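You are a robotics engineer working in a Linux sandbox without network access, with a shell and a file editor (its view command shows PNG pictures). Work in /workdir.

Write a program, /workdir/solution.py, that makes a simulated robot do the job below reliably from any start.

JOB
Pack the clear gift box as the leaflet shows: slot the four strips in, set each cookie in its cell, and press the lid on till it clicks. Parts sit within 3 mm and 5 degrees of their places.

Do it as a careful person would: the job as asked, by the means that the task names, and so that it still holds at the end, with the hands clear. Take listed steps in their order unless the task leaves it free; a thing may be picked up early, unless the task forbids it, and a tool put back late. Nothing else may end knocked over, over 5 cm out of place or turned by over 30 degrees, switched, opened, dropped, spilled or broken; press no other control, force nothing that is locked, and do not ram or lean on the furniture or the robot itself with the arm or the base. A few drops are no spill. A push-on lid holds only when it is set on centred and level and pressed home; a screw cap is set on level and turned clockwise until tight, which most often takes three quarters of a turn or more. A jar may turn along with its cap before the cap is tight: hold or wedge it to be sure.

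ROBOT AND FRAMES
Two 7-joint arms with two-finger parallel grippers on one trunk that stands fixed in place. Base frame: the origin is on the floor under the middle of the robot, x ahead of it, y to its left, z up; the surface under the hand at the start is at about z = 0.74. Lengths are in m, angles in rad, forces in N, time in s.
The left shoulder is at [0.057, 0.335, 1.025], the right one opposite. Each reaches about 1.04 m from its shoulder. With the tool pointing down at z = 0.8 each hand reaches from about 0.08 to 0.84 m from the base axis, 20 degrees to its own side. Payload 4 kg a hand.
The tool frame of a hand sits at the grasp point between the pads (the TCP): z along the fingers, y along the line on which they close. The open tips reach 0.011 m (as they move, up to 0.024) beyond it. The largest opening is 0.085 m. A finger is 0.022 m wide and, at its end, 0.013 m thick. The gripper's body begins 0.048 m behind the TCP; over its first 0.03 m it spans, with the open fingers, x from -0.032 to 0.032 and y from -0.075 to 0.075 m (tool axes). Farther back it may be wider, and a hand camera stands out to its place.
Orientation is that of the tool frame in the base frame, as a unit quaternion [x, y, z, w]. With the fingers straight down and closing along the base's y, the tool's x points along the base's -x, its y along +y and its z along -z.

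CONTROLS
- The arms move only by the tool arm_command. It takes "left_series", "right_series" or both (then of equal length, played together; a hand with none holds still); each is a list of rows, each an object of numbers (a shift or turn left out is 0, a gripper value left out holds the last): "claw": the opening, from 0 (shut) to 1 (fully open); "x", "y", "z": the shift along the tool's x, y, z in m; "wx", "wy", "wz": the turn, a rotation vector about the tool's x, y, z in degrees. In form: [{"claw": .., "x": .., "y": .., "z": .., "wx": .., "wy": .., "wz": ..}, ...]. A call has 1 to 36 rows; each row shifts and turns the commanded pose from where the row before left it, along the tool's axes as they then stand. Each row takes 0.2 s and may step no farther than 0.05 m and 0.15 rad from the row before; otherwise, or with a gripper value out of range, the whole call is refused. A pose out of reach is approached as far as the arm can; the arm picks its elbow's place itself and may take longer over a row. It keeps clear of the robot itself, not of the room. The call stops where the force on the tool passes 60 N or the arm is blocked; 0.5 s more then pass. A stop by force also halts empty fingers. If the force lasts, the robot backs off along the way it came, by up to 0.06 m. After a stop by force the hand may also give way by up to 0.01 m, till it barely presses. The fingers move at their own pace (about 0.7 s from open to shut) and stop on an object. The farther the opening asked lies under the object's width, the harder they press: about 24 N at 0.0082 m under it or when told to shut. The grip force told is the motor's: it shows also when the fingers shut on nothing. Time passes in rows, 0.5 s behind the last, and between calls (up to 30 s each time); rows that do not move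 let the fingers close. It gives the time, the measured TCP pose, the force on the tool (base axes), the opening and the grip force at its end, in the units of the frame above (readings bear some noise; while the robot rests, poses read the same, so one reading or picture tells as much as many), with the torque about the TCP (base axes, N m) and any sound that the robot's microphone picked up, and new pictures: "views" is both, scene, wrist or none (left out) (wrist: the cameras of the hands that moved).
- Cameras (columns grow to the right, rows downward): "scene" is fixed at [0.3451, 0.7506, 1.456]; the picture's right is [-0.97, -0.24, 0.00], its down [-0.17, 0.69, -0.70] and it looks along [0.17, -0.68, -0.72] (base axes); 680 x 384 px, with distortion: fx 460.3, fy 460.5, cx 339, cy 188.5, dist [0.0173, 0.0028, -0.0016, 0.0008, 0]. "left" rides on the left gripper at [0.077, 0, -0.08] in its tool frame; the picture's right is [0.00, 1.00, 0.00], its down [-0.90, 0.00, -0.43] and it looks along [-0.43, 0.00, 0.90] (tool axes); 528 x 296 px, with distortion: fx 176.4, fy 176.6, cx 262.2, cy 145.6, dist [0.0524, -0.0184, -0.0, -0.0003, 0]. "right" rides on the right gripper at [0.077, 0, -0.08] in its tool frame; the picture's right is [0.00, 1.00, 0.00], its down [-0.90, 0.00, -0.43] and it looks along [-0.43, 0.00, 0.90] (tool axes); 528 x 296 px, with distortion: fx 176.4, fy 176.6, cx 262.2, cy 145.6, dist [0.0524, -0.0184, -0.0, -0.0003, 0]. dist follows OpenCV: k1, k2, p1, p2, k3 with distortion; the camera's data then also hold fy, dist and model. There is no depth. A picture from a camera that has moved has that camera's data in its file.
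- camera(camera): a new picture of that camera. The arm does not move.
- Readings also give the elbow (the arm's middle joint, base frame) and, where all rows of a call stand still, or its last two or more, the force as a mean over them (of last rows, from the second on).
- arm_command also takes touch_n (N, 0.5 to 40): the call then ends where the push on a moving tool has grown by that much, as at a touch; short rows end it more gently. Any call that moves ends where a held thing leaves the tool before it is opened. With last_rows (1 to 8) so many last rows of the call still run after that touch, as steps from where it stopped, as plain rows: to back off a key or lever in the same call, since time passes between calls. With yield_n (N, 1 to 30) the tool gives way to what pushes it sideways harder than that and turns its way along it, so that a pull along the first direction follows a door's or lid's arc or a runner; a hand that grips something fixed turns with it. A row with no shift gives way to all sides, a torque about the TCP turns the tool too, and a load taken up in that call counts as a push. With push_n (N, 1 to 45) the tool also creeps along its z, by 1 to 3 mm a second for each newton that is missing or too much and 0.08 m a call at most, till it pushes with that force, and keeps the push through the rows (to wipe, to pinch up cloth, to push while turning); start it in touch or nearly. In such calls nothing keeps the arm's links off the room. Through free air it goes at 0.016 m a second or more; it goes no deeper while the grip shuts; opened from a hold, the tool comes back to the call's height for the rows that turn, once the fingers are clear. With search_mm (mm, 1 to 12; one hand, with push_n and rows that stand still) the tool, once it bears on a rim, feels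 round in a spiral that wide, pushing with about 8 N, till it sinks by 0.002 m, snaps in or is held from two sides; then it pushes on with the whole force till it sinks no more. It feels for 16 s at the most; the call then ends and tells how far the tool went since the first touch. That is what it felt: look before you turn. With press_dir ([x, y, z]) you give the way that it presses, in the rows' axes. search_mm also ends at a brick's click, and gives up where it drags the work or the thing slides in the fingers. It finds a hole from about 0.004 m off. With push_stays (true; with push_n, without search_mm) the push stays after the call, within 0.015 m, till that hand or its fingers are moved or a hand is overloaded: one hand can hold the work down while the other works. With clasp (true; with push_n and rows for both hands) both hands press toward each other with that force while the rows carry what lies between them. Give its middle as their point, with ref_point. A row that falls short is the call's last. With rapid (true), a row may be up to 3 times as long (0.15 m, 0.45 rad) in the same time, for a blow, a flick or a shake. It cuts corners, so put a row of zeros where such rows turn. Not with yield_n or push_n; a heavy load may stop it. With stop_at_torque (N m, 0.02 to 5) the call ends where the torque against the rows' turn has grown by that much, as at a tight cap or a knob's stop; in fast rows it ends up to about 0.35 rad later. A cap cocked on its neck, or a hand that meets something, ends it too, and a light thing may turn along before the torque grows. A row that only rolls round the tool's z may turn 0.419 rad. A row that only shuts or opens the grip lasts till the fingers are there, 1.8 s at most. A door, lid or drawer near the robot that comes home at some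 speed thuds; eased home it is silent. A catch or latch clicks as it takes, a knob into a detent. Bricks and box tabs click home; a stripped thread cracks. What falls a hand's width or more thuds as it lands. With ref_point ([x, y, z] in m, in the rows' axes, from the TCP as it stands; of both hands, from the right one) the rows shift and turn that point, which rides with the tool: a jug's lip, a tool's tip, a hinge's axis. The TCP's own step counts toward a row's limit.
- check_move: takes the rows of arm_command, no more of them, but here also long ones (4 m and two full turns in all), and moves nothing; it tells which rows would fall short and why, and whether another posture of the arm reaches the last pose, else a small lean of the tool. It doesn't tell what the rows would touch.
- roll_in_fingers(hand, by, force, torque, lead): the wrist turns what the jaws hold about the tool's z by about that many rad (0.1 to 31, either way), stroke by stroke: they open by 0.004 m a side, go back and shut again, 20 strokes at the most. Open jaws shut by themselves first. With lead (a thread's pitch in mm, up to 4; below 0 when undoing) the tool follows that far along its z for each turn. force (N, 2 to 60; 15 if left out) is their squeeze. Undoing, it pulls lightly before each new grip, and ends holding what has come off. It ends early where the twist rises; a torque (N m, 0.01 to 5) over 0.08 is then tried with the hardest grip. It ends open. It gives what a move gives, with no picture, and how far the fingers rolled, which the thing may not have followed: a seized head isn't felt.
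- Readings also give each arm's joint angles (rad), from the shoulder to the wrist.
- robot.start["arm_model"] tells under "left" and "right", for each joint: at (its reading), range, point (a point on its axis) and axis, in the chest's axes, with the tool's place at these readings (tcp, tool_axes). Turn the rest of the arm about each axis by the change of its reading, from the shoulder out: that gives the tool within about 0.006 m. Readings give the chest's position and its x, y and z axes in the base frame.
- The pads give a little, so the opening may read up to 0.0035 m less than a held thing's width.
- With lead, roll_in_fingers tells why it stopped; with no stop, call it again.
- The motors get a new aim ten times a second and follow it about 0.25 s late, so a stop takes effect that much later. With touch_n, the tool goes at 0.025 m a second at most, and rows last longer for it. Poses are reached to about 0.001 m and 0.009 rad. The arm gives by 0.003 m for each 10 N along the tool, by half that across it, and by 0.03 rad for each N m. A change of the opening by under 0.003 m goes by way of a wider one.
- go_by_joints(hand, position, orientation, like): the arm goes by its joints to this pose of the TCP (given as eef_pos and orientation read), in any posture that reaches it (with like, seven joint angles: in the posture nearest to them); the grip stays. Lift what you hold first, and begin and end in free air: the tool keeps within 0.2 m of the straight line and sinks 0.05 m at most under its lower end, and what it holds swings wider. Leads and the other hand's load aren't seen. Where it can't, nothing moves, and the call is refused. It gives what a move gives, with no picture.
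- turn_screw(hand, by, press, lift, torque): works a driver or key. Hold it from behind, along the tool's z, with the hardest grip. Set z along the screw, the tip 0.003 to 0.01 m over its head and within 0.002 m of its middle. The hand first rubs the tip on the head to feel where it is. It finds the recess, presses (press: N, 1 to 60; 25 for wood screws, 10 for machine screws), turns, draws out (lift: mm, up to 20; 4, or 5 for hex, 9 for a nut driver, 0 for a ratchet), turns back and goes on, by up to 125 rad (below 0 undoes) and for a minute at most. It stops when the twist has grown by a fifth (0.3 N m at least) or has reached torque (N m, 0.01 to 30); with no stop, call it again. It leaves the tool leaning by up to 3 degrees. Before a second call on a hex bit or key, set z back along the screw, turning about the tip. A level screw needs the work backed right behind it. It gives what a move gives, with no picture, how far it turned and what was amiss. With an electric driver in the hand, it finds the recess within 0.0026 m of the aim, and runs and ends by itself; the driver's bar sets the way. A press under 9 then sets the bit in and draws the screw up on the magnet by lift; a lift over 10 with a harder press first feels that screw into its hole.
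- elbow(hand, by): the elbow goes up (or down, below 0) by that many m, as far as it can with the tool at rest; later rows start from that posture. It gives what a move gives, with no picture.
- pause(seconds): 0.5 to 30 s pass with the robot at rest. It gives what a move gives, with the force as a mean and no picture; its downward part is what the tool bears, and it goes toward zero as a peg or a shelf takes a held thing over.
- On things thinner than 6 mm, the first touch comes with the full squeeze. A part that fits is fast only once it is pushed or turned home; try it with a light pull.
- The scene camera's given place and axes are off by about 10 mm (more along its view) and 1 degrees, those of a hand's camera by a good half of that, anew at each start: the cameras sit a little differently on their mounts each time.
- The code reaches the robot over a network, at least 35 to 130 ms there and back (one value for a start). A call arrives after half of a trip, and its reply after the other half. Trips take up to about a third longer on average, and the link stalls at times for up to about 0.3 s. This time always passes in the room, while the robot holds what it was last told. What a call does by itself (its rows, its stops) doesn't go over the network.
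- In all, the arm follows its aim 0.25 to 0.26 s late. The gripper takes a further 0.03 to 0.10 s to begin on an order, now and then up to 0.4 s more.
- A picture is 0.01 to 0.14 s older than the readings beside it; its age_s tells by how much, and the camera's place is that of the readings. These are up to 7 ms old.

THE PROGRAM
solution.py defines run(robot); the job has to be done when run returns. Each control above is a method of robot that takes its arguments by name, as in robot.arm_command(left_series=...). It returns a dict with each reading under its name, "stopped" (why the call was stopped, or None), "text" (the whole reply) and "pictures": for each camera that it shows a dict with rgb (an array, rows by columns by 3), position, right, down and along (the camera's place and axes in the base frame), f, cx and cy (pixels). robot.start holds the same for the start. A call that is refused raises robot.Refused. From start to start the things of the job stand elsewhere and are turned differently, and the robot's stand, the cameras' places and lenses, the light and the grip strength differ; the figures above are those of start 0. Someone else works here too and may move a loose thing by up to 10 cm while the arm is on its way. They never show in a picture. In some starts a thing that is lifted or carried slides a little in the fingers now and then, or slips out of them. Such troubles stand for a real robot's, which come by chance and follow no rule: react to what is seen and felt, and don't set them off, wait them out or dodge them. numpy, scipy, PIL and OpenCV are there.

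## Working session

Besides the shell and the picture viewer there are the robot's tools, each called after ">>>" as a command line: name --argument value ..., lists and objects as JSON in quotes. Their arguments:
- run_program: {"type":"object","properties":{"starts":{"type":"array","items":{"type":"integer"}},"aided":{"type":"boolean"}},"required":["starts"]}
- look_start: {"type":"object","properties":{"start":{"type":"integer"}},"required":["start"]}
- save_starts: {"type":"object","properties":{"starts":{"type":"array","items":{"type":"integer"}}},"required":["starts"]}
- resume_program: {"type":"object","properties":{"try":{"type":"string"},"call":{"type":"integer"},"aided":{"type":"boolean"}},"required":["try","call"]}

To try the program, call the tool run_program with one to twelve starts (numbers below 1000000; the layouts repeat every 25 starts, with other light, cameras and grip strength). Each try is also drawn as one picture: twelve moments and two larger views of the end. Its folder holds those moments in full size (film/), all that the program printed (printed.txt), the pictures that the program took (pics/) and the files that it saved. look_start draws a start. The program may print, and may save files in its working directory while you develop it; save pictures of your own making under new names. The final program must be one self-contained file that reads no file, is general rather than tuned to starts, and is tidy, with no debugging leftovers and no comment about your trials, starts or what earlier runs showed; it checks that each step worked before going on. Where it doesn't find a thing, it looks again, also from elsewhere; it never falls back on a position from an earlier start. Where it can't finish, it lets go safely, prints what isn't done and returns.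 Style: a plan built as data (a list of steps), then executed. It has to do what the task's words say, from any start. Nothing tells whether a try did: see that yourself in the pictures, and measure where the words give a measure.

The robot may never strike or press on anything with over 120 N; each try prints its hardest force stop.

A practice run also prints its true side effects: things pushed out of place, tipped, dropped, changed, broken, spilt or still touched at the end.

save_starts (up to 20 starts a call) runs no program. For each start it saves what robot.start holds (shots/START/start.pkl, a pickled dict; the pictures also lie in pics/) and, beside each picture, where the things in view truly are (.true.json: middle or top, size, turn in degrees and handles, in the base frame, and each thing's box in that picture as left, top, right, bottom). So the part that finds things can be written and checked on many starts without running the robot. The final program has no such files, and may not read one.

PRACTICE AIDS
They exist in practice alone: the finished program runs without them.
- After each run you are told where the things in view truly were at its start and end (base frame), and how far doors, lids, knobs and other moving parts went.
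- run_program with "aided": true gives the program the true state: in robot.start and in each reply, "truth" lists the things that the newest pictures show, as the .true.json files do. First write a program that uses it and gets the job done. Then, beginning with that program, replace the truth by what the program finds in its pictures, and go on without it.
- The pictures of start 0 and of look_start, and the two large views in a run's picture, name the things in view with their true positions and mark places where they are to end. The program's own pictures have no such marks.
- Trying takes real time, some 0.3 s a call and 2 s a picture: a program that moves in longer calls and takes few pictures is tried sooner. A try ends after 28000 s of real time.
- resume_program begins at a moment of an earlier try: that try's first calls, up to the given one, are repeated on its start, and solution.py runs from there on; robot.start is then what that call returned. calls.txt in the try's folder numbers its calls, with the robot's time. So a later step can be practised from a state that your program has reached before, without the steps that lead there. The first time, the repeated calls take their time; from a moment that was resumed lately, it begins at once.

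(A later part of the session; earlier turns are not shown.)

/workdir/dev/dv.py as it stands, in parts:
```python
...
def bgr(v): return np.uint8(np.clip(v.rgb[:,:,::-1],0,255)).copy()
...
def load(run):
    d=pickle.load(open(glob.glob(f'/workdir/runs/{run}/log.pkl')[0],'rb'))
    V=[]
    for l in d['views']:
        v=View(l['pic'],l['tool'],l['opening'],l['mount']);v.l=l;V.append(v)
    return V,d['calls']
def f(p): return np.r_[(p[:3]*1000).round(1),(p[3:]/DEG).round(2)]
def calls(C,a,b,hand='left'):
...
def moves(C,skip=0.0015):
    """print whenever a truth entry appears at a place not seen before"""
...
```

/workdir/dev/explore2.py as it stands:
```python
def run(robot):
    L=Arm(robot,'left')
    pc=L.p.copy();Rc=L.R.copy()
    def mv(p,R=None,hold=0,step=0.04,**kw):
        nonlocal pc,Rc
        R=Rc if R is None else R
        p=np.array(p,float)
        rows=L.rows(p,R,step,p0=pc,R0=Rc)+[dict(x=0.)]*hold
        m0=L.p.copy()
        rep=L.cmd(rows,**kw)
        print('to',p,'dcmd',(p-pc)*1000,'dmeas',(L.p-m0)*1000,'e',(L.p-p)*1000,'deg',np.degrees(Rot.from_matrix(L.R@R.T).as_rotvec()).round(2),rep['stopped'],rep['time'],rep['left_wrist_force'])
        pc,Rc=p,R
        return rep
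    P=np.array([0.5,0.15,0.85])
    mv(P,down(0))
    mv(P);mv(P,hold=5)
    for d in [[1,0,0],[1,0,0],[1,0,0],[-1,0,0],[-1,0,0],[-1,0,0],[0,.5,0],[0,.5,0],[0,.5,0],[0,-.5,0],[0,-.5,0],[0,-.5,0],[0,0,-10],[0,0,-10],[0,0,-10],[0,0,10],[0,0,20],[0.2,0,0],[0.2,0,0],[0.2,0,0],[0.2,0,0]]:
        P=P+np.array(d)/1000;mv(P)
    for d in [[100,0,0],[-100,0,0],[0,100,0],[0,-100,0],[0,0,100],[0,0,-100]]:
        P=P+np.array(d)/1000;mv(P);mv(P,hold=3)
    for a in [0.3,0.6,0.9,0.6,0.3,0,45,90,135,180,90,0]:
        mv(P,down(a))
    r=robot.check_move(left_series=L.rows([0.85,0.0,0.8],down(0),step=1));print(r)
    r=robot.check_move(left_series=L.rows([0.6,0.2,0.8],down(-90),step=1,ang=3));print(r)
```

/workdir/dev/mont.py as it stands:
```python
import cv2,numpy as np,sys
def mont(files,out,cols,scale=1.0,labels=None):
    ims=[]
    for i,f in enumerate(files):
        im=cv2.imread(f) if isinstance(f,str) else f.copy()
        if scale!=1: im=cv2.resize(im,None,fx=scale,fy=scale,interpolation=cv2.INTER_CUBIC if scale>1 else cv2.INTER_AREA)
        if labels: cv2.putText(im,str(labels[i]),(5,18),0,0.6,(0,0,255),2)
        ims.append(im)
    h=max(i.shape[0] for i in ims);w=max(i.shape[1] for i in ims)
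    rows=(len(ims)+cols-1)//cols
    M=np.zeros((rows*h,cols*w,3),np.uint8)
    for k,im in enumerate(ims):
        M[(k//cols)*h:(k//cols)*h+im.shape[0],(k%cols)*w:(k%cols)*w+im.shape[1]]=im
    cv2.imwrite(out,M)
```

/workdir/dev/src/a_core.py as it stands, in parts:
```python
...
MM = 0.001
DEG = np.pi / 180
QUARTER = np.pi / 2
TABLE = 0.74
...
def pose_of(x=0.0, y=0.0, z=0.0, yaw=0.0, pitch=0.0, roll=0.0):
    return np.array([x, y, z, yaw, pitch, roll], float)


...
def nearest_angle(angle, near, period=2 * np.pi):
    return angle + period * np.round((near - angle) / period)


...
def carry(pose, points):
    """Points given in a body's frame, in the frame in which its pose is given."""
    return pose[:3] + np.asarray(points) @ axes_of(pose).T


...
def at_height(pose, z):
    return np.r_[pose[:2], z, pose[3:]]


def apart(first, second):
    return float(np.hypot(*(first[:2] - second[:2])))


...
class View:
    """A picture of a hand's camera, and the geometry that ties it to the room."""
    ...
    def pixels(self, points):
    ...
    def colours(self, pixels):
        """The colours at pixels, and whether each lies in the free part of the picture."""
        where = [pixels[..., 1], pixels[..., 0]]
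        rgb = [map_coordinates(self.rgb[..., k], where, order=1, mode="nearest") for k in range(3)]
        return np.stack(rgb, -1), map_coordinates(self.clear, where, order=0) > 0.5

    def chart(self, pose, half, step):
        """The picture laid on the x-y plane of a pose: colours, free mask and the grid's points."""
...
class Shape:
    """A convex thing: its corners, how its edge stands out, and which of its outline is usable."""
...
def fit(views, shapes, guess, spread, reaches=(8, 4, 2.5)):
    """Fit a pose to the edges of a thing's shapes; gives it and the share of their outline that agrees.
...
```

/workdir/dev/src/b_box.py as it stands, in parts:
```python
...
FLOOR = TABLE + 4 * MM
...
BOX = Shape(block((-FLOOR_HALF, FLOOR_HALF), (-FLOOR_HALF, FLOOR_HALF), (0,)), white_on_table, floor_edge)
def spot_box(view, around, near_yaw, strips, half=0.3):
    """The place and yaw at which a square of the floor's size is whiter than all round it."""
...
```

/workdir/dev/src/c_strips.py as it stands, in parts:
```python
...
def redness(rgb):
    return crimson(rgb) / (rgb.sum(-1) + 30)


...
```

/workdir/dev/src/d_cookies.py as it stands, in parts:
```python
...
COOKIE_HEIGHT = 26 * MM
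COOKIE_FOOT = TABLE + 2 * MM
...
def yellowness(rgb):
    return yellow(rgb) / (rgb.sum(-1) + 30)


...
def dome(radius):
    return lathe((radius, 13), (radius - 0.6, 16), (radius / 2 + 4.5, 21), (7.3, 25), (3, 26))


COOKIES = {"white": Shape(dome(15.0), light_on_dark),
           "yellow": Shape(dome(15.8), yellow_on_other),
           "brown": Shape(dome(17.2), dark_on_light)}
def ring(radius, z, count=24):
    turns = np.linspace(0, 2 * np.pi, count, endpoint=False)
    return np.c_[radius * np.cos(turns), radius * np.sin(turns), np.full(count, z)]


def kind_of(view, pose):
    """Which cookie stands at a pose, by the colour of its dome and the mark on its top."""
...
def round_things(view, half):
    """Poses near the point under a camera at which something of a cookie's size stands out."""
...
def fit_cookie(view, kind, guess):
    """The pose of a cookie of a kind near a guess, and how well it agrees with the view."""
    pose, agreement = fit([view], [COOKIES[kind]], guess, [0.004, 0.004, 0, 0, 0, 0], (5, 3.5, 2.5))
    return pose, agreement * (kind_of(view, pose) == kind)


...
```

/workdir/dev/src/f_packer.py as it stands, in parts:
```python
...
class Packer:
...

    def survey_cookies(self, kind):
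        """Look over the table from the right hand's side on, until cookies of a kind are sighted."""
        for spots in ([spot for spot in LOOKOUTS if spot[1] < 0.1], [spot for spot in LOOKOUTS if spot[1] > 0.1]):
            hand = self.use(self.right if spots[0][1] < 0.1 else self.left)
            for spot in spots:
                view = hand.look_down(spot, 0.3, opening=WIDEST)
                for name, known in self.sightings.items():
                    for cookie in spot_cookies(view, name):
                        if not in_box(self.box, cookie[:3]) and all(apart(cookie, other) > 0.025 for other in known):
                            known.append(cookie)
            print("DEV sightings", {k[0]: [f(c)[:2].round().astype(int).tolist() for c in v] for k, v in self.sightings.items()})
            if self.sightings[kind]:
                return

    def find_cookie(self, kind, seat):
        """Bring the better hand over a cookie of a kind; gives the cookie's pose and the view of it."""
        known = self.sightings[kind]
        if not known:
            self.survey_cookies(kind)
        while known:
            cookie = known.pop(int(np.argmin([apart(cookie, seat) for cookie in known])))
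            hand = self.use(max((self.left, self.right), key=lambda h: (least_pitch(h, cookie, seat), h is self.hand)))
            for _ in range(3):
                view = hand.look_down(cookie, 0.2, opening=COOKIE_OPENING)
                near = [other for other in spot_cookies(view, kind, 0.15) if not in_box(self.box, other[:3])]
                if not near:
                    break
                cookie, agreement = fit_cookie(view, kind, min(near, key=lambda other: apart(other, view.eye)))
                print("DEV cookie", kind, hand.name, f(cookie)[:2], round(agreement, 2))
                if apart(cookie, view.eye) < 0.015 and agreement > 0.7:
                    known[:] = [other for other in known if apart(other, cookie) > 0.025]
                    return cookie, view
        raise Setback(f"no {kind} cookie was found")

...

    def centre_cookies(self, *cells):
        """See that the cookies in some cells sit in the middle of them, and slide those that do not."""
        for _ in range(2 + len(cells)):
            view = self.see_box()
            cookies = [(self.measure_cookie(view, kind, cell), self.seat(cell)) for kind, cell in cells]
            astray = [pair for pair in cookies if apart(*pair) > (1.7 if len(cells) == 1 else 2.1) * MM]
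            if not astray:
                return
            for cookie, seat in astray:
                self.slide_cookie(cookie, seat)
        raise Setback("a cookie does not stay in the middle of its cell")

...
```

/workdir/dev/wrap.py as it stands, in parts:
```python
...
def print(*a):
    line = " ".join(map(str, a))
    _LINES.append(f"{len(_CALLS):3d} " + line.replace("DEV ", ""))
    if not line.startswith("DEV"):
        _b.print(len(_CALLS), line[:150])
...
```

```bash
cd /workdir/dev; cat > s4.py <<'EOF'
from dv import *
for run,a in (('022_start29',107),('022_start32',100)):
    V,C=load(run); calls(C,a,a+4); print(C[a+1][2]['text'][:300].replace('\n',' | '))
    print([ {k:round(x,4) for k,x in r.items() if abs(x)>1e-4} for r in C[a+1][1]['left_series']][:10])
ims=[];lab=[]
for run in ('022_start33','022_start34'):
    V,C=load(run)
    st=[t for t in C[0][2].get('truth') or [] if 'white sugar' in t['name']]
    c={'022_start33':[0.522,-0.122,0.757],'022_start34':[0.629,-0.086,0.757]}[run]
    k=0
    for v in V:
        if ('survey_cookies' in v.l['where'] or 'find_cookie' in v.l['where']) and apart(v.eye,np.array(c))<0.22 and k<5:
            k+=1
            g=pose_of(*c[:2],COOKIE_FOOT); px=v.pixels(np.array(c)).round().astype(int)
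            p,a=fit([v],[COOKIES['white']],g,[.004,.004,0,0,0,0],(5,3.5,2.5))
            R=[r for r in round_things(v,0.24) if apart(r,g)<0.012]
            flank=np.median(v.colours(v.pixels(carry(p, ring(10 * MM, 22 * MM))))[0],0); top=v.colours(v.pixels(carry(p, np.vstack([ring(r * MM, COOKIE_HEIGHT) for r in (0.5, 2, 3.5)]))))[0]
            print(run,v.l['n'],round(apart(v.eye,g),2),len(R),round(a,2),kind_of(v,p),flank.round(),np.median(v.rgb[...,1]).round(),(top[:,1]/flank[1]).min().round(2),yellowness(flank).round(3),redness(flank).round(3))
            im=np.pad(bgr(v),((40,40),(40,40),(0,0)))[px[1]+5:px[1]+75,px[0]+5:px[0]+75]; ims.append(cv2.resize(im,(210,210),interpolation=cv2.INTER_CUBIC)); lab.append(v.l['n'])
V,C=load('022_start32');k=0
for v in V:
    if v.l['n']>280 and k<6 or (v.l['n']<150 and 'centre_cookies' in v.l['where']):
        k+=1;c=[0.486,0.074,0.757]
        g=pose_of(*c[:2],COOKIE_FOOT); px=v.pixels(np.array(c)).round().astype(int)
        p,a=fit([v],[COOKIES['white']],g,[.004,.004,0,0,0,0],(5,3.5,2.5))
        flank=np.median(v.colours(v.pixels(carry(p, ring(10 * MM, 22 * MM))))[0],0); top=v.colours(v.pixels(carry(p, np.vstack([ring(r * MM, COOKIE_HEIGHT) for r in (0.5, 2, 3.5)]))))[0]
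        print(v.l['n'],round(apart(v.eye,g),2),round(a,2),kind_of(v,p),flank.round(),np.median(v.rgb[...,1]).round(),(top[:,1]/flank[1]).min().round(2),yellowness(flank).round(3),redness(flank).round(3))
        im=np.pad(bgr(v),((40,40),(40,40),(0,0)))[px[1]+5:px[1]+75,px[0]+5:px[0]+75]; ims.append(cv2.resize(im,(210,210),interpolation=cv2.INTER_CUBIC)); lab.append(v.l['n'])
mont(ims,'m1.png',6,labels=lab)
EOF
python3 s4.py | cut -c1-330
```

```text
107 arm_command 12 t 236.4 p [589.5 162.  780.2] asked [ -1.4  -0.1 -23.1] err [ 0.  -0.2 -0.2] [ 0.01 -0.01 -0.07] F [-0.9, 0.4, 0.0] [0.02, -0.02, 0.01] 0.02 
108 arm_command 1 t 237.4 p [589.5 162.  780.2] asked [0. 0. 0.] err [0. 0. 0.] [0. 0. 0.] F [0.8, -0.1, -0.2] [0.0, -0.03, 0.02] 0.0029 
109 arm_command 9 t 239.5 p [590.5 162.3 832.9] asked [-0.1 -0.1 54.1] err [ 1.1  0.4 -1.4] [0. 0. 0.] F [1.0, 0.6, 1.0] [0.0, -0.02, -0.01] 0.0001 stopped in row 8 (left hand): the held t
110 arm_command 1 t 240.6 p [590.4 162.3 832.7] asked [0. 0. 0.] err [-0.1  0.  -0.2] [0. 0. 0.] F [0.4, -0.5, -0.2] [0.03, 0.0, 0.0] 0.0101 
111 arm_command 17 t 244.6 p [612.8 159.4 876.6] asked [22.5 -3.1 44.2] err [-0.1  0.2 -0.3] [0.26 0.24 0.19] F [0.7, 0.1, 0.3] [-0.02, 0.0, -0.03] 0.0852 
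time: 239.5 | left_eef_pos: [0.5905, 0.1623, 0.8329] | left_orientation: [-0.591, 0.807, 0.0, 0.001] | left_wrist_force: [1.0, 0.6, 1.0] | left_wrist_torque: [0.0, -0.02, -0.01] | left_grip_width: 0.0001 | left_finger_force: 19.7 | left_joint angles: [0.204, 0.799, -0.183, 1.386, 0.162, 0.97, 1.454] | left_elbow: [
[{'z': -0.018}, {'z': -0.018}, {'z': -0.015}, {'z': -0.0005}, {'z': -0.0005}, {'z': -0.0005}, {'z': -0.0005}, {'z': -0.0005}, {'z': -0.0005}]
100 arm_command 12 t 224.4 p [714.  185.3 781.3] asked [ -0.7   0.3 -23. ] err [0.4 0.8 1. ] [ 0.03 -0.01 -0.04] F [-0.2, 0.0, 0.5] [0.0, 0.02, 0.01] 0.02 
101 arm_command 1 t 225.6 p [714.  185.3 781.4] asked [0. 0. 0.] err [0.  0.  0.1] [0. 0. 0.] F [0.3, 0.2, 0.4] [-0.01, -0.01, 0.0] 0.0027 
102 arm_command 9 t 227.7 p [714.4 184.5 835.1] asked [-0.1 -0.2 53.6] err [ 0.5 -0.6  0.1] [0. 0. 0.] F [-0.4, -0.3, -0.2] [0.04, -0.03, 0.01] 0.0 stopped in row 8 (left hand): the held t
103 arm_command 1 t 228.6 p [714.3 184.6 834.8] asked [0. 0. 0.] err [-0.1  0.1 -0.3] [0. 0. 0.] F [-0.2, -0.7, -0.8] [-0.01, -0.03, -0.02] 0.0096 
104 arm_command 19 t 233.1 p [737.  183.3 876.6] asked [21.6 -1.5 42. ] err [ 1.1  0.2 -0.2] [0.06 0.05 0.09] F [0.7, -1.1, -0.1] [0.05, 0.01, -0.01] 0.0852 
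time: 227.7 | left_eef_pos: [0.7144, 0.1845, 0.8351] | left_orientation: [-0.69, 0.724, 0.001, 0.002] | left_wrist_force: [-0.4, -0.3, -0.2] | left_wrist_torque: [0.04, -0.03, 0.01] | left_grip_width: 0.0 | left_finger_force: 22.3 | left_joint angles: [0.094, 1.096, -0.396, 0.773, 0.367, 1.321, 1.241] | left_elbow:
[{'z': -0.0179}, {'z': -0.0179}, {'z': -0.0149}, {'z': -0.0005}, {'z': -0.0005}, {'z': -0.0005}, {'z': -0.0005}, {'z': -0.0005}, {'z': -0.0005}]
022_start33 110 0.17 1 0.78 white [196. 193. 180.] 142.0 1.05 0.023 -0.017
022_start33 112 0.17 1 1.0 white [218. 215. 200.] 135.0 1.06 0.024 -0.016
022_start33 114 0.15 1 0.92 white [220. 219. 206.] 156.0 1.08 0.021 -0.017
022_start33 116 0.16 0 0.67 white [210. 207. 192.] 155.0 1.05 0.026 -0.018
022_start33 118 0.01 1 1.0 white [206. 203. 189.] 159.0 1.01 0.024 -0.018
022_start34 118 0.14 0 0.4 None [141. 139. 134.] 132.0 1.03 0.015 -0.01Traceback (most recent call last):
  File "/workdir/dev/s4.py", line 19, in <module>
    im=np.pad(bgr(v),((40,40),(40,40),(0,0)))[px[1]+5:px[1]+75,px[0]+5:px[0]+75]; ims.append(cv2.resize(im,(210,210),interpolation=cv2.INTER_CUBIC)); lab.append(v.l['n'])
                                                                                             ~~~~~~~~~~^^^^^^^^^^^^^^^^^^^^^^^^^^^^^^^^^^^^^^^^^^^^
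cv2.error: OpenCV(4.12.0) /io/opencv/modules/imgproc/src/resize.cpp:4208: error: (-215:Assertion failed) !ssize.empty() in function 'resize'
```

View /workdir/dev/m1.png

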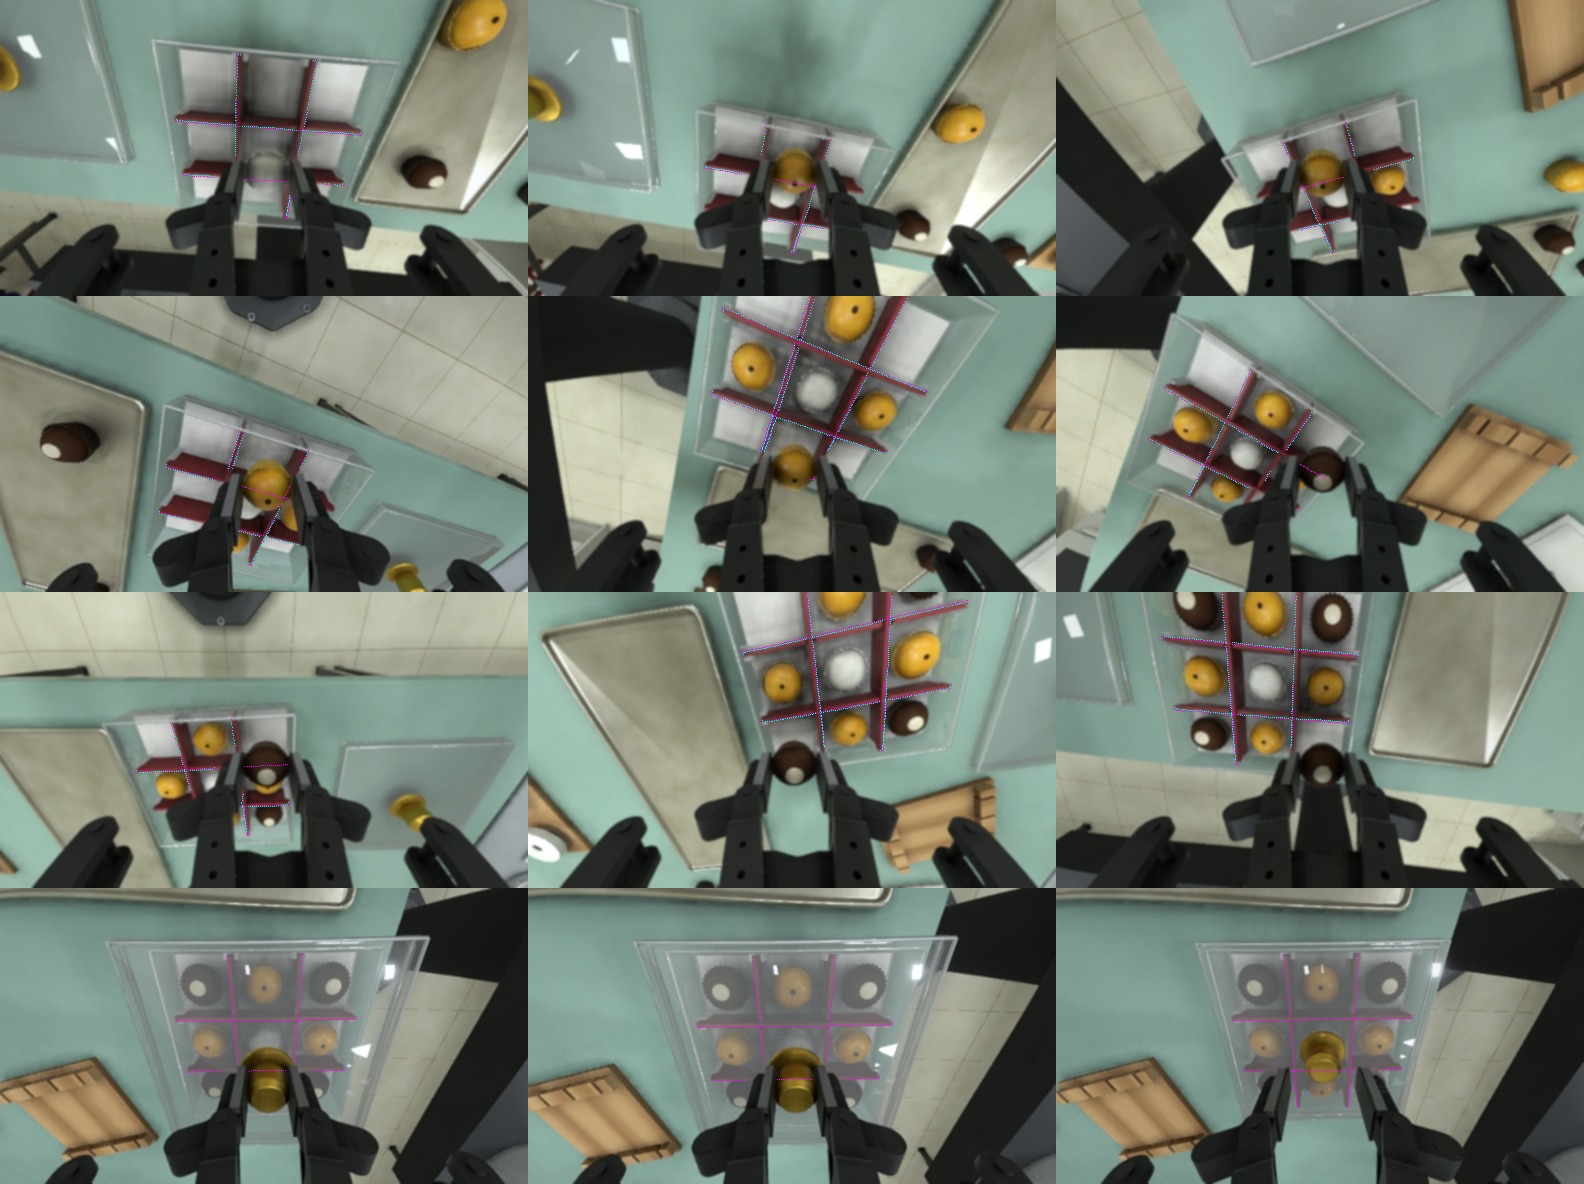

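```bash
cd /workdir/dev; sed -n '/ 11[0-9] /p;/^11[0-9]/p' ../runs/022_start33/dev.txt | cut -c1-260; sed -n '/^12[0-9]/p;/^13[0-1]/p' ../runs/022_start34/dev.txt | cut -c1-260; cat > s4.py <<'EOF'
from dv import *
ims=[];lab=[]
def rep(v,c):
    g=pose_of(*c[:2],COOKIE_FOOT); px=v.pixels(np.array(c)).round().astype(int)
    if not(0<px[0]<528 and 0<px[1]<296): return
    p,a=fit([v],[COOKIES['white']],g,[.004,.004,0,0,0,0],(5,3.5,2.5))
    R=[(f(r-g)[:2].tolist(),round(fit_cookie(v,'white',r)[1],2)) for r in round_things(v,0.15 if apart(v.eye,g)<0.05 else 0.24) if apart(r,g)<0.02]
    flank=np.median(v.colours(v.pixels(carry(p, ring(10 * MM, 22 * MM))))[0],0); top=v.colours(v.pixels(carry(p, np.vstack([ring(r * MM, COOKIE_HEIGHT) for r in (0.5, 2, 3.5)]))))[0]
    print(v.l['n'],round(apart(v.eye,g),2),R,round(a,2),kind_of(v,p),flank.round(),np.median(v.rgb[...,1]).round(),(top[:,1]/flank[1]).min().round(2),yellowness(flank).round(3),redness(flank).round(3))
    im=np.pad(bgr(v),((40,40),(40,40),(0,0)))[px[1]+5:px[1]+75,px[0]+5:px[0]+75]; ims.append(cv2.resize(im,(175,175),interpolation=cv2.INTER_CUBIC)); lab.append(v.l['n'])
for run,c,a,b in (('022_start33',[0.522,-0.122,0.757],117,118),('022_start34',[0.629,-0.086,0.757],110,131),('022_start32',[0.486,0.074,0.757],288,300)):
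    V,C=load(run); print(run)
    for v in V:
        if a<=v.l['n']<=b and apart(v.eye,np.array(c))<0.25: rep(v,c)
mont(ims,'m1.png',6,labels=lab)
EOF
python3 s4.py | sed 's/np.float64//g' | cut -c1-250
```

```text
116 sightings {'w': [[523, -120]], 'y': [[349, -198], [438, -278], [607, -291], [676, -163]], 'b': [[272, -208], [317, -275], [522, -288], [518, -17]]}
118 set a white cookie in cell (0, 0): no white cookie was found
120 sightings {'w': [], 'y': [[579, -172], [684, -163], [767, -217], [620, -28]], 'b': [[456, -189], [513, -66], [746, 68]]}
129 sightings {'w': [[568, 385]], 'y': [[579, -172], [684, -163], [767, -217], [620, -28]], 'b': [[456, -189], [513, -66], [746, 68], [648, 97]]}
131 set a white cookie in cell (0, 0): no white cookie was found
022_start33
118 0.01 [([-1.8, 9.3], (0.0))] 1.0 white [206. 203. 189.] 159.0 1.01 0.024 -0.018
022_start34
120 0.06 [([-4.2, -1.6], (0.59))] 0.52 white [162. 160. 150.] 137.0 1.04 0.021 -0.016
022_start32
290 0.0 [([-0.6, -0.6], (0.61))] 0.61 white [183. 173. 152.] 135.0 1.12 0.048 -0.021
292 0.0 [([-0.9, -0.4], (0.66))] 0.66 white [193. 183. 161.] 142.0 1.12 0.047 -0.019
294 0.0 [([-1.9, -0.3], (0.57))] 0.54 white [187. 177. 156.] 133.0 1.1 0.047 -0.02
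296 0.01 [([-1.9, -0.5], (0.52))] 0.54 white [199. 189. 167.] 136.0 1.1 0.046 -0.021
298 0.0 [([-1.0, -0.2], (0.64))] 0.64 white [184. 175. 154.] 135.0 1.1 0.047 -0.021
```

View /workdir/dev/m1.png

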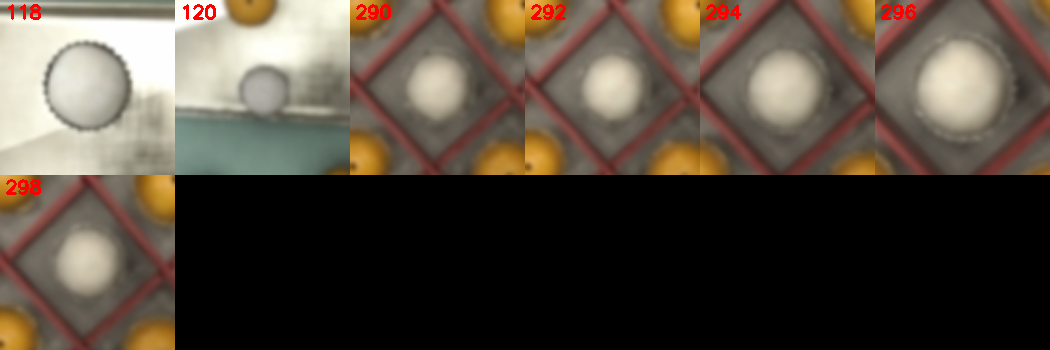

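```bash
cd /workdir/dev; cat > wd.py <<'EOF'
from dv import *
import os
def dataset(runs,name='white sugar',far=0.22):
    D=[]
    for run in runs:
        V,C=load(run)
        for v in V:
            T=v.l['truth'] or []
            W=[t for t in T if name in t['name']]; B=[t for t in T if 'gift box' in t['name']]
            for t in W:
                c=np.array(t['centre'])
                if c[2]>0.76 or apart(v.eye,c)>far or v.eye[2]<TABLE+0.15: continue
                if v.colours(v.pixels(carry(pose_of(*c),ring(0.02,0))))[1].mean()<0.95: continue
                inbox=bool(B) and apart(c,np.array(B[0]['centre']))<0.09
                D.append(dict(run=run,v=v,c=pose_of(*c[:2],c[2]-0.013+(0.002 if 0 else 0)),inbox=inbox,B=B,w=v.l['where']))
    return D
RUNS=[r for r in sorted(os.listdir('/workdir/runs')) if r[:3] in('022',)]+['018_start0']
if __name__=='__main__':
    D=dataset(RUNS); print(len(D),sum(d['inbox'] for d in D))
    ims=[];lab=[];seen={}
    for d in D:
        if d['inbox'] and 'centre_cookies' in d['w'] and apart(d['v'].eye,d['c'])<0.02:
            seen.setdefault(d['run'],[]).append(d)
    for run,L in seen.items():
        for d in (L[0],L[-1]):
            rgb,free,pts=d['v'].chart(at_height(d['c'],FLOOR+0.012),0.026,0.0003)
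            g=rgb.mean(2); im=np.uint8(np.clip((rgb[...,::-1]-g.min())/(g.max()-g.min())*255,0,255)).copy()
            cv2.drawMarker(im,(87,87),(0,0,255),0,8); ims.append(im); lab.append(run[-2:])
    mont(ims,'m1.png',6,labels=lab)
EOF
python3 wd.py
```

```text
272 200
```

View /workdir/dev/m1.png

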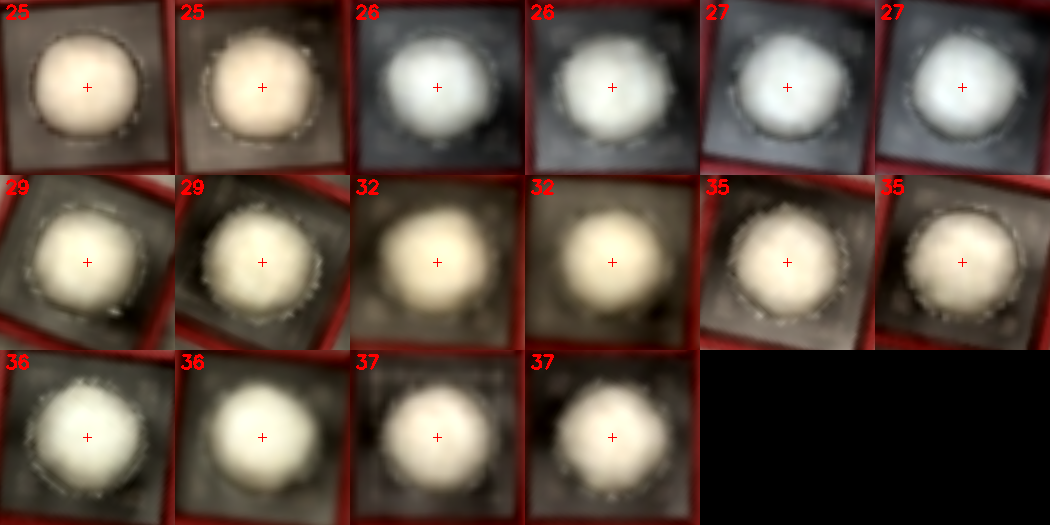

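```bash
cd /workdir/dev; cat > w2.py <<'EOF'
from wd import *
D=dataset(RUNS)
pickle.dump([dict(d,v=None,l=d['v'].l) for d in D],open('wd.pkl','wb'))
rng=np.random.default_rng(0)
for r,k in ((15,6),(14,6),(13.3,6),(14,4)):
    S=Shape(dome(r),lambda i,o:(i-o).mean(-1)/k)
    for grp,sel in (('box top',lambda d:d['inbox'] and apart(d['v'].eye,d['c'])<0.04),('table top',lambda d:not d['inbox'] and apart(d['v'].eye,d['c'])<0.04),('table obl',lambda d:not d['inbox'] and apart(d['v'].eye,d['c'])>=0.04)):
        E=[];A=[];per={}
        for d in filter(sel,D):
            g=at_height(d['c'],FLOOR if d['inbox'] else COOKIE_FOOT)+pose_of(*rng.normal(0,0.002,2))
            p,a=fit([d['v']],[S],g,[.004,.004,0,0,0,0],(5,3.5,2.5,2.5))
            e=(p-d['c'])[:2]*1000;E.append(e);A.append(a);per.setdefault((d['run'],tuple(d['c'][:2])),[]).append(e)
        E=np.array(E);w=np.concatenate([np.array(x)-np.mean(x,0) for x in per.values() if len(x)>2] or [np.zeros((1,2))])
        print(r,k,grp,len(E),'rms',np.sqrt((E**2).mean(0)).round(2),'max',np.linalg.norm(E,axis=1).max().round(1),'within',w.std(0).round(2),'agree',np.percentile(A,[0,5,20,50]).round(2))
EOF
python3 w2.py
```

```text
15 6 box top 143 rms [0.8  0.74] max 2.8 within [0.58 0.57] agree [0.4  0.43 0.51 0.67]
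15 6 table top 4 rms [0.36 0.44] max 0.9 within [0. 0.] agree [0.85 0.87 0.91 0.98]
15 6 table obl 68 rms [4.19 3.43] max 11.6 within [3.3  3.21] agree [0.09 0.45 0.59 0.77]
14 6 box top 143 rms [0.92 0.76] max 3.6 within [0.46 0.63] agree [0.37 0.62 0.75 0.88]
14 6 table top 4 rms [0.45 0.86] max 1.2 within [0. 0.] agree [0.47 0.47 0.49 0.55]
14 6 table obl 68 rms [3.93 3.13] max 11.5 within [3.09 2.86] agree [0.09 0.39 0.54 0.75]
13.3 6 box top 143 rms [1.25 0.97] max 3.1 within [0.76 0.78] agree [0.31 0.44 0.56 0.63]
13.3 6 table top 4 rms [1.12 1.44] max 2.2 within [0. 0.] agree [0.4  0.4  0.41 0.42]
13.3 6 table obl 68 rms [3.69 3.02] max 11.2 within [2.9  2.79] agree [0.07 0.37 0.49 0.63]
14 4 box top 143 rms [0.92 0.66] max 3.4 within [0.46 0.46] agree [0.51 0.62 0.75 0.88]
14 4 table top 4 rms [0.45 0.86] max 1.2 within [0. 0.] agree [0.47 0.47 0.49 0.55]
14 4 table obl 68 rms [4.14 3.09] max 12.9 within [3.22 2.86] agree [0.2  0.42 0.56 0.75]
```

```bash
cd /workdir/dev; cat > w3.py <<'EOF'
from wd import *
def blob(view,guess,lo,hi,z=14,R=20):
    p=guess.copy()
    for _ in range(4):
        rgb,free,pts=view.chart(at_height(p,FLOOR+z*MM),R*MM,0.5*MM)
        r=np.linalg.norm(pts[...,:2]-p[:2],axis=2); g=rgb[...,1]
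        dark,bright=np.median(g[r>18*MM]),np.median(g[r<7*MM])
        w=np.clip(((g-dark)/(bright-dark)-lo)/(hi-lo),0,1)*(r<R*MM)
        p[:2]=np.average(pts[...,:2].reshape(-1,2),axis=0,weights=w.ravel())
    return p
D=[d for d in dataset(RUNS) if d['inbox'] and apart(d['v'].eye,d['c'])<0.04]
rng=np.random.default_rng(0)
def report(name,fn,D):
    E=[];per={}
    for d in D:
        g=at_height(d['c'],FLOOR)+pose_of(*rng.normal(0,0.002,2))
        e=(fn(d,g)-d['c'])[:2]*1000;E.append(e);per.setdefault((d['run'],tuple(d['c'][:2])),[]).append(e)
    E=np.array(E);w=np.concatenate([np.array(x)-np.mean(x,0) for x in per.values() if len(x)>2])
    print(name,len(E),'mean',E.mean(0).round(2),'rms',np.sqrt((E**2).mean(0)).round(2),'max',np.linalg.norm(E,axis=1).max().round(1),'within',w.std(0).round(2))
for lo,hi in ((0.1,0.3),(0.2,0.4),(0.3,0.6),(0.5,0.7),(0.2,0.8)):
    report(('blob',lo,hi),lambda d,g:blob(d['v'],g,lo,hi),D)
for kind,name in (('yellow','yellow pine'),('brown','brown cocoa')):
    K=[d for d in dataset(RUNS,name) if d['inbox'] and 'centre_cookies' in d['w']]
    report(kind,lambda d,g:fit_cookie(d['v'],kind,fit_cookie(d['v'],kind,g)[0])[0],K)
    print(np.percentile([fit_cookie(d['v'],kind,at_height(d['c'],FLOOR))[1] for d in K],[0,2,5,20,50]).round(2))
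    rad=[]
    for d in K:
        p=fit_cookie(d['v'],kind,at_height(d['c'],FLOOR))[0]; u=(d['c']-np.r_[d['v'].eye,0,0,0])[:2]
        if np.linalg.norm(u)>0.04: rad.append((p-d['c'])[:2]@u/np.linalg.norm(u)*1000)
    print('radial bias',np.mean(rad).round(2),np.std(rad).round(2))
EOF
python3 w3.py
```

```text
('blob', 0.1, 0.3) 143 mean [-0.81 -0.15] rms [1.74 1.07] max 5.8 within [1.18 0.87]
('blob', 0.2, 0.4) 143 mean [-0.88 -0.09] rms [1.27 0.86] max 4.8 within [0.67 0.63]
('blob', 0.3, 0.6) 143 mean [-1.02 -0.13] rms [1.3  0.79] max 3.1 within [0.56 0.55]
('blob', 0.5, 0.7) 143 mean [-1.19 -0.17] rms [1.49 0.87] max 3.0 within [0.66 0.62]
('blob', 0.2, 0.8) 143 mean [-1.04 -0.13] rms [1.37 0.84] max 3.5 within [0.64 0.61]
yellow 346 mean [-0.17  0.14] rms [0.59 0.65] max 3.0 within [0.26 0.27]
[0.47 0.58 0.63 0.76 0.89]
radial bias 0.58 0.51
brown 189 mean [0.25 0.19] rms [0.44 0.44] max 1.2 within [0.14 0.13]
[0.77 0.79 0.89 0.98 1.  ]
radial bias 0.09 0.47
```

```bash
cd /workdir/dev; cat > w4.py <<'EOF'
from wd import *
rng=np.random.default_rng(0)
def report(name,S,D):
    E=[];per={};A=[];rad=[]
    for d in D:
        g=at_height(d['c'],FLOOR if d['inbox'] else COOKIE_FOOT)+pose_of(*rng.normal(0,0.0015,2))
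        p,a=fit([d['v']],[S],g,[.004,.004,0,0,0,0],(5,3.5,2.5,2.5));A.append(a)
        e=(p-d['c'])[:2]*1000;E.append(e);per.setdefault((d['run'],tuple(d['c'][:2])),[]).append(e)
        u=d['c'][:2]-d['v'].eye[:2]
        if np.linalg.norm(u)>0.04: rad.append(e@u/np.linalg.norm(u))
    E=np.array(E);w=np.concatenate([np.array(x)-np.mean(x,0) for x in per.values() if len(x)>2] or [np.zeros((1,2))])
    print(name,len(E),'mean',E.mean(0).round(2),'rms',np.sqrt((E**2).mean(0)).round(2),'max',np.linalg.norm(E,axis=1).max().round(1),'within',w.std(0).round(2),'agree',np.percentile(A,[0,5,20,50]).round(2),'rad',np.round(np.mean(rad or [0]),2))
W=dataset(RUNS);Y=dataset(RUNS,'yellow pine')
Wb=[d for d in W if d['inbox'] and apart(d['v'].eye,d['c'])<0.04]
for r in (14.3,15,15.7):
  for c in (0,-40):
    S=Shape(dome(r),lambda i,o:(np.log(np.maximum(i.mean(-1)+c,5))-np.log(np.maximum(o.mean(-1)+c,5)))/0.03)
    report(('w log',r,c),S,Wb)
Yb=[d for d in Y if d['inbox'] and 'centre_cookies' in d['w']][::2]; Yt=[d for d in Y if not d['inbox'] and apart(d['v'].eye,d['c'])<0.03]
report('y old table',COOKIES['yellow'],Yt)
for r in (15.8,16.5,17.2):
    S=Shape(dome(r),lambda i,o:(yellowness(i)-yellowness(o))/0.025)
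    report(('y',r,'box'),S,Yb);report(('y',r,'table'),S,Yt)
EOF
python3 w4.py
```

```text
('w log', 14.3, 0) 143 mean [-0.59 -0.04] rms [0.89 0.78] max 3.8 within [0.53 0.65] agree [0.41 0.54 0.68 0.83] rad 0.0
('w log', 14.3, -40) 143 mean [-0.57 -0.09] rms [0.89 0.97] max 4.1 within [0.56 0.85] agree [0.35 0.46 0.58 0.74] rad 0.0
('w log', 15, 0) 143 mean [-0.6 -0.1] rms [0.82 0.75] max 2.8 within [0.46 0.54] agree [0.43 0.52 0.64 0.77] rad 0.0
('w log', 15, -40) 143 mean [-0.57 -0.2 ] rms [0.89 0.95] max 3.8 within [0.6  0.73] agree [0.33 0.49 0.62 0.73] rad 0.0
('w log', 15.7, 0) 143 mean [-0.29 -0.15] rms [0.97 1.18] max 3.3 within [0.8  1.04] agree [0.36 0.44 0.49 0.6 ] rad 0.0
('w log', 15.7, -40) 143 mean [-0.35 -0.05] rms [0.97 1.13] max 3.4 within [0.76 1.07] agree [0.33 0.43 0.5  0.6 ] rad 0.0
y old table 41 mean [ 0.29 -0.09] rms [1.84 1.3 ] max 7.5 within [2.48 1.44] agree [0.46 0.73 0.87 0.98] rad 0.0
('y', 15.8, 'box') 173 mean [-0.37  0.05] rms [0.79 0.95] max 1.9 within [0.32 0.28] agree [0.57 0.69 0.81 0.98] rad 0.98
('y', 15.8, 'table') 41 mean [0.17 0.23] rms [2.07 1.44] max 8.0 within [3.   1.68] agree [0.36 0.44 0.47 0.53] rad 0.0
('y', 16.5, 'box') 173 mean [-0.36 -0.06] rms [0.66 0.77] max 1.6 within [0.19 0.19] agree [0.79 0.86 0.92 0.98] rad 0.83
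('y', 16.5, 'table') 41 mean [0.42 0.09] rms [2.  1.2] max 8.0 within [2.87 1.55] agree [0.38 0.61 0.85 1.  ] rad 0.0
('y', 17.2, 'box') 173 mean [-0.46 -0.36] rms [0.8  0.96] max 2.9 within [0.45 0.49] agree [0.46 0.48 0.52 0.62] rad 0.54
('y', 17.2, 'table') 41 mean [0.41 0.03] rms [1.94 1.29] max 8.1 within [2.52 1.46] agree [0.49 0.62 0.79 1.  ] rad 0.0
```

```bash
cd /workdir/dev; head -16 ../runs/022_start37/dev.txt | cut -c1-140; echo; head -14 ../runs/022_start29/dev.txt | cut -c1-140; echo; head -7 ../runs/022_start35/dev.txt | cut -c1-140; cat > s5.py <<'EOF'
from dv import *
ims=[];lab=[]
for run,ns in (('022_start37',(8,10,12,26,28,30)),('022_start29',(25,27,29))):
    V,C=load(run); moves(C[:60],0.01)
    for v in V:
        if v.l['n'] in ns or v.l['n']+1 in ns: ims.append(bgr(v)); lab.append(v.l['n'])
mont(ims,'m1.png',3,0.75,labels=lab)
EOF
python3 s5.py | cut -c1-300
```

```text
  6 done bring the arms into posture
  8 box [-2.1  6.9  0.  49.8] 0.3 0.3
 12 box [ -5.8  -3.6   0.  -14.6] 0.51 0.51
 16 box [ 12.5  -6.7   0.  154.1] 0.1 0.13
 18 box [  5.1  -6.    0.  137.5] 0.18 0.18
 24 measure the right camera on the box: no box was found
 27 box [ 0.7 -3.5  0.  -7.2] 0.66 0.66
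 41 calib right [370.  137.6 729.6 -43.   -0.    0. ] [-10.1 -11.1 -13.9  23.9 -47.9 -40.3] 0.34
 41 measure the right camera on the box: the views of the box disagree
 44 box [-5.2  0.7  0.  -7.6] 0.52 0.52
 46 box [-6.9 -4.4  0.  -7.5] 0.52 0.52
 48 box [-5.4 -4.9  0.  -4.2] 0.68 0.68
 62 calib right [364.3 136.9 743.8 -13.2  -0.    0. ] [-3.  -8.   9.6  1.4 -6.2  0.5] 0.96
 62 done measure the right camera on the box
 65 box [-4.7 -5.3  0.   3.9] 0.61 0.61
 69 box [-2.1 -4.2  0.   7.7] 1.0 1.0

  6 done bring the arms into posture
  8 box [-2.5  0.2  0.   9.1] 1.0 1.0
 22 calib right [ 373.    55.8  743.6 -403.1   -0.     0. ] [ 1.9 -3.   0.5  2.2  2.8  4.2] 0.99
 22 done measure the right camera on the box
 25 box [-2.8  3.8  0.   4.8] 0.53 0.53
 27 box [-3.9  0.5  0.  -1.3] 0.5 0.5
 31 box [   6.3   -6.4    0.  -118.5] 0.44 0.45
 33 box [  8.1 -11.    0.   48.9] 0.16 0.27
 41 measure the left camera on the box: no box was found
 44 box [-2.9  3.2  0.   4.1] 0.53 0.53
 46 box [-5.8  0.6  0.  -6.8] 0.49 0.49
 52 box [ 1.9 -6.   0.  29.8] 0.43 0.44
 54 box [  4.5   3.6   0.  -48. ] 1.0 1.0
 68 calib left [ 373.1   55.8  743.3 -401.    -0.     0. ] [  1.    1.3   8.3 -10.3   9.7   4.9] 0.99

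  6 done bring the arms into posture
  8 box [  0.5  17.5   0.  -45.2] 0.68 0.66
 22 calib right [457.6 -57.8 710.1 -29.2  -0.    0. ] [  7.5   5.2 -14.5 -12.3  21.6 -39.5] 0.55
 22 measure the right camera on the box: the views of the box disagree
 25 box [ 1.1  5.5  0.  66.9] 0.8 0.8
 40 calib right [ 468.5  144.6  743.6 -192.2   -0.     0. ] [  7.9   0.8 -14.4   1.    6.   -5.8] 0.97
 40 done measure the right camera on the box
23 wooden strip [0.552, 0.207, 0.749] -93.0 0 | 
17 long cookie  [0.458, -0.157, 0.744] -90.0 0 | 
```

View /workdir/dev/m1.png

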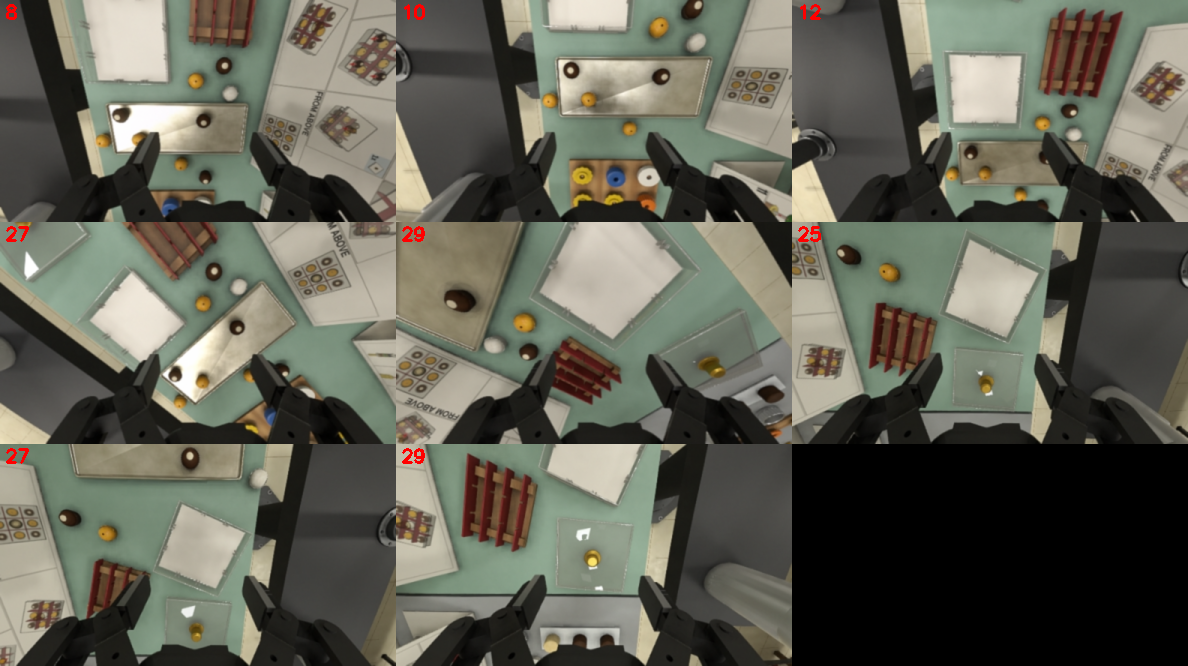

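```bash
cd /workdir/dev; cat > s6.py <<'EOF'
from dv import *
import os
RUNS=[r for r in sorted(os.listdir('/workdir/runs')) if r[:3] in('022',)]
sets=[];good=[];bad=[]
def fit_box(view,guess,strips):
    return fit([view],[BOX],guess,[0.01,0.01,0.01,0.1,0,0])
import dv; dv.fit_box=fit_box
for run in RUNS:
    V,C=load(run)
    cur=[]
    tb=None
    for v in V:
        B=[t for t in v.l['truth'] or [] if 'gift box' in t['name']]
        if B: tb=pose_of(*B[0]['centre'][:2],FLOOR,nearest_angle(B[0]['yaw']*DEG,0,QUARTER))
        if v.l['where'][-1]=='calibrate':
            cur.append(v)
            if len(cur)==7: sets.append((run,[x.l for x in cur],tb)); cur=[]
        elif 'find_box' in v.l['where']:
            r=spot_box(v,v.eye,0,[])
            if r is not None:
                (good if tb is not None and apart(r[0],tb)<0.025 else bad).append((round(r[1],2),round((r[0][2]-FLOOR)*1000),run[-2:],v.l['n']))
print('good',sorted(good)[:14],len(good)); print('bad',sorted(bad)[::-1][:8])
pickle.dump(sets,open('calsets.pkl','wb'))
EOF
python3 s6.py | sed 's/np.float64//g'
cat > s7.py <<'EOF'
from dv import *
sets=pickle.load(open('calsets.pkl','rb'))
rng=np.random.default_rng(1)
for reaches in ((18,9,4,2.5),(12,12,8,4,2.5),(14,10,6,4,4,2.5)):
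    out=[];t0=time.time()
    for run,L,tb in sets:
        for k in range(2):
            V=[View(l['pic'],l['tool'],l['opening'],np.zeros(6)) for l in L]
            g=tb+pose_of(*rng.normal(0,0.005,2),0,rng.normal(0,0.015))
            p,a=fit(V,[BOX],g,[0.02,0.02,0.002,0.1,0,0]+[0.01]*3+[0.015]*3,reaches)
            if a<0.9: out.append((run[-2:],L[0]['n'],round(float(a),2)))
    print(reaches,out,round((time.time()-t0)/len(sets)/2,1))
EOF
python3 s7.py
```

```text
good [((0.37), -2, '29', 33), ((0.64), -1, '25', 8), ((0.92), -10, '37', 27), ((0.98), 16, '35', 25), ((0.99), 3, '36', 12), ((1.0), -11, '26', 25), ((1.0), -11, '37', 12), ((1.0), -11, '37', 44), ((1.0), -11, '37', 46), ((1.0), -11, '37', 48), ((1.0), -10, '26', 27), ((1.0), -9, '26', 31), ((1.0), -9, '29', 25), ((1.0), -9, '29', 44)] 37
bad [((0.46), 7, '29', 52), ((0.4), 18, '25', 10), ((0.37), -14, '35', 8), ((0.33), -3, '29', 31), ((0.3), 0, '37', 8), ((0.28), 3, '37', 18), ((0.12), 0, '37', 16)]
(18, 9, 4, 2.5) [] 0.8
(12, 12, 8, 4, 2.5) [('32', 14, 0.4)] 1.0
(14, 10, 6, 4, 4, 2.5) [] 0.8
```

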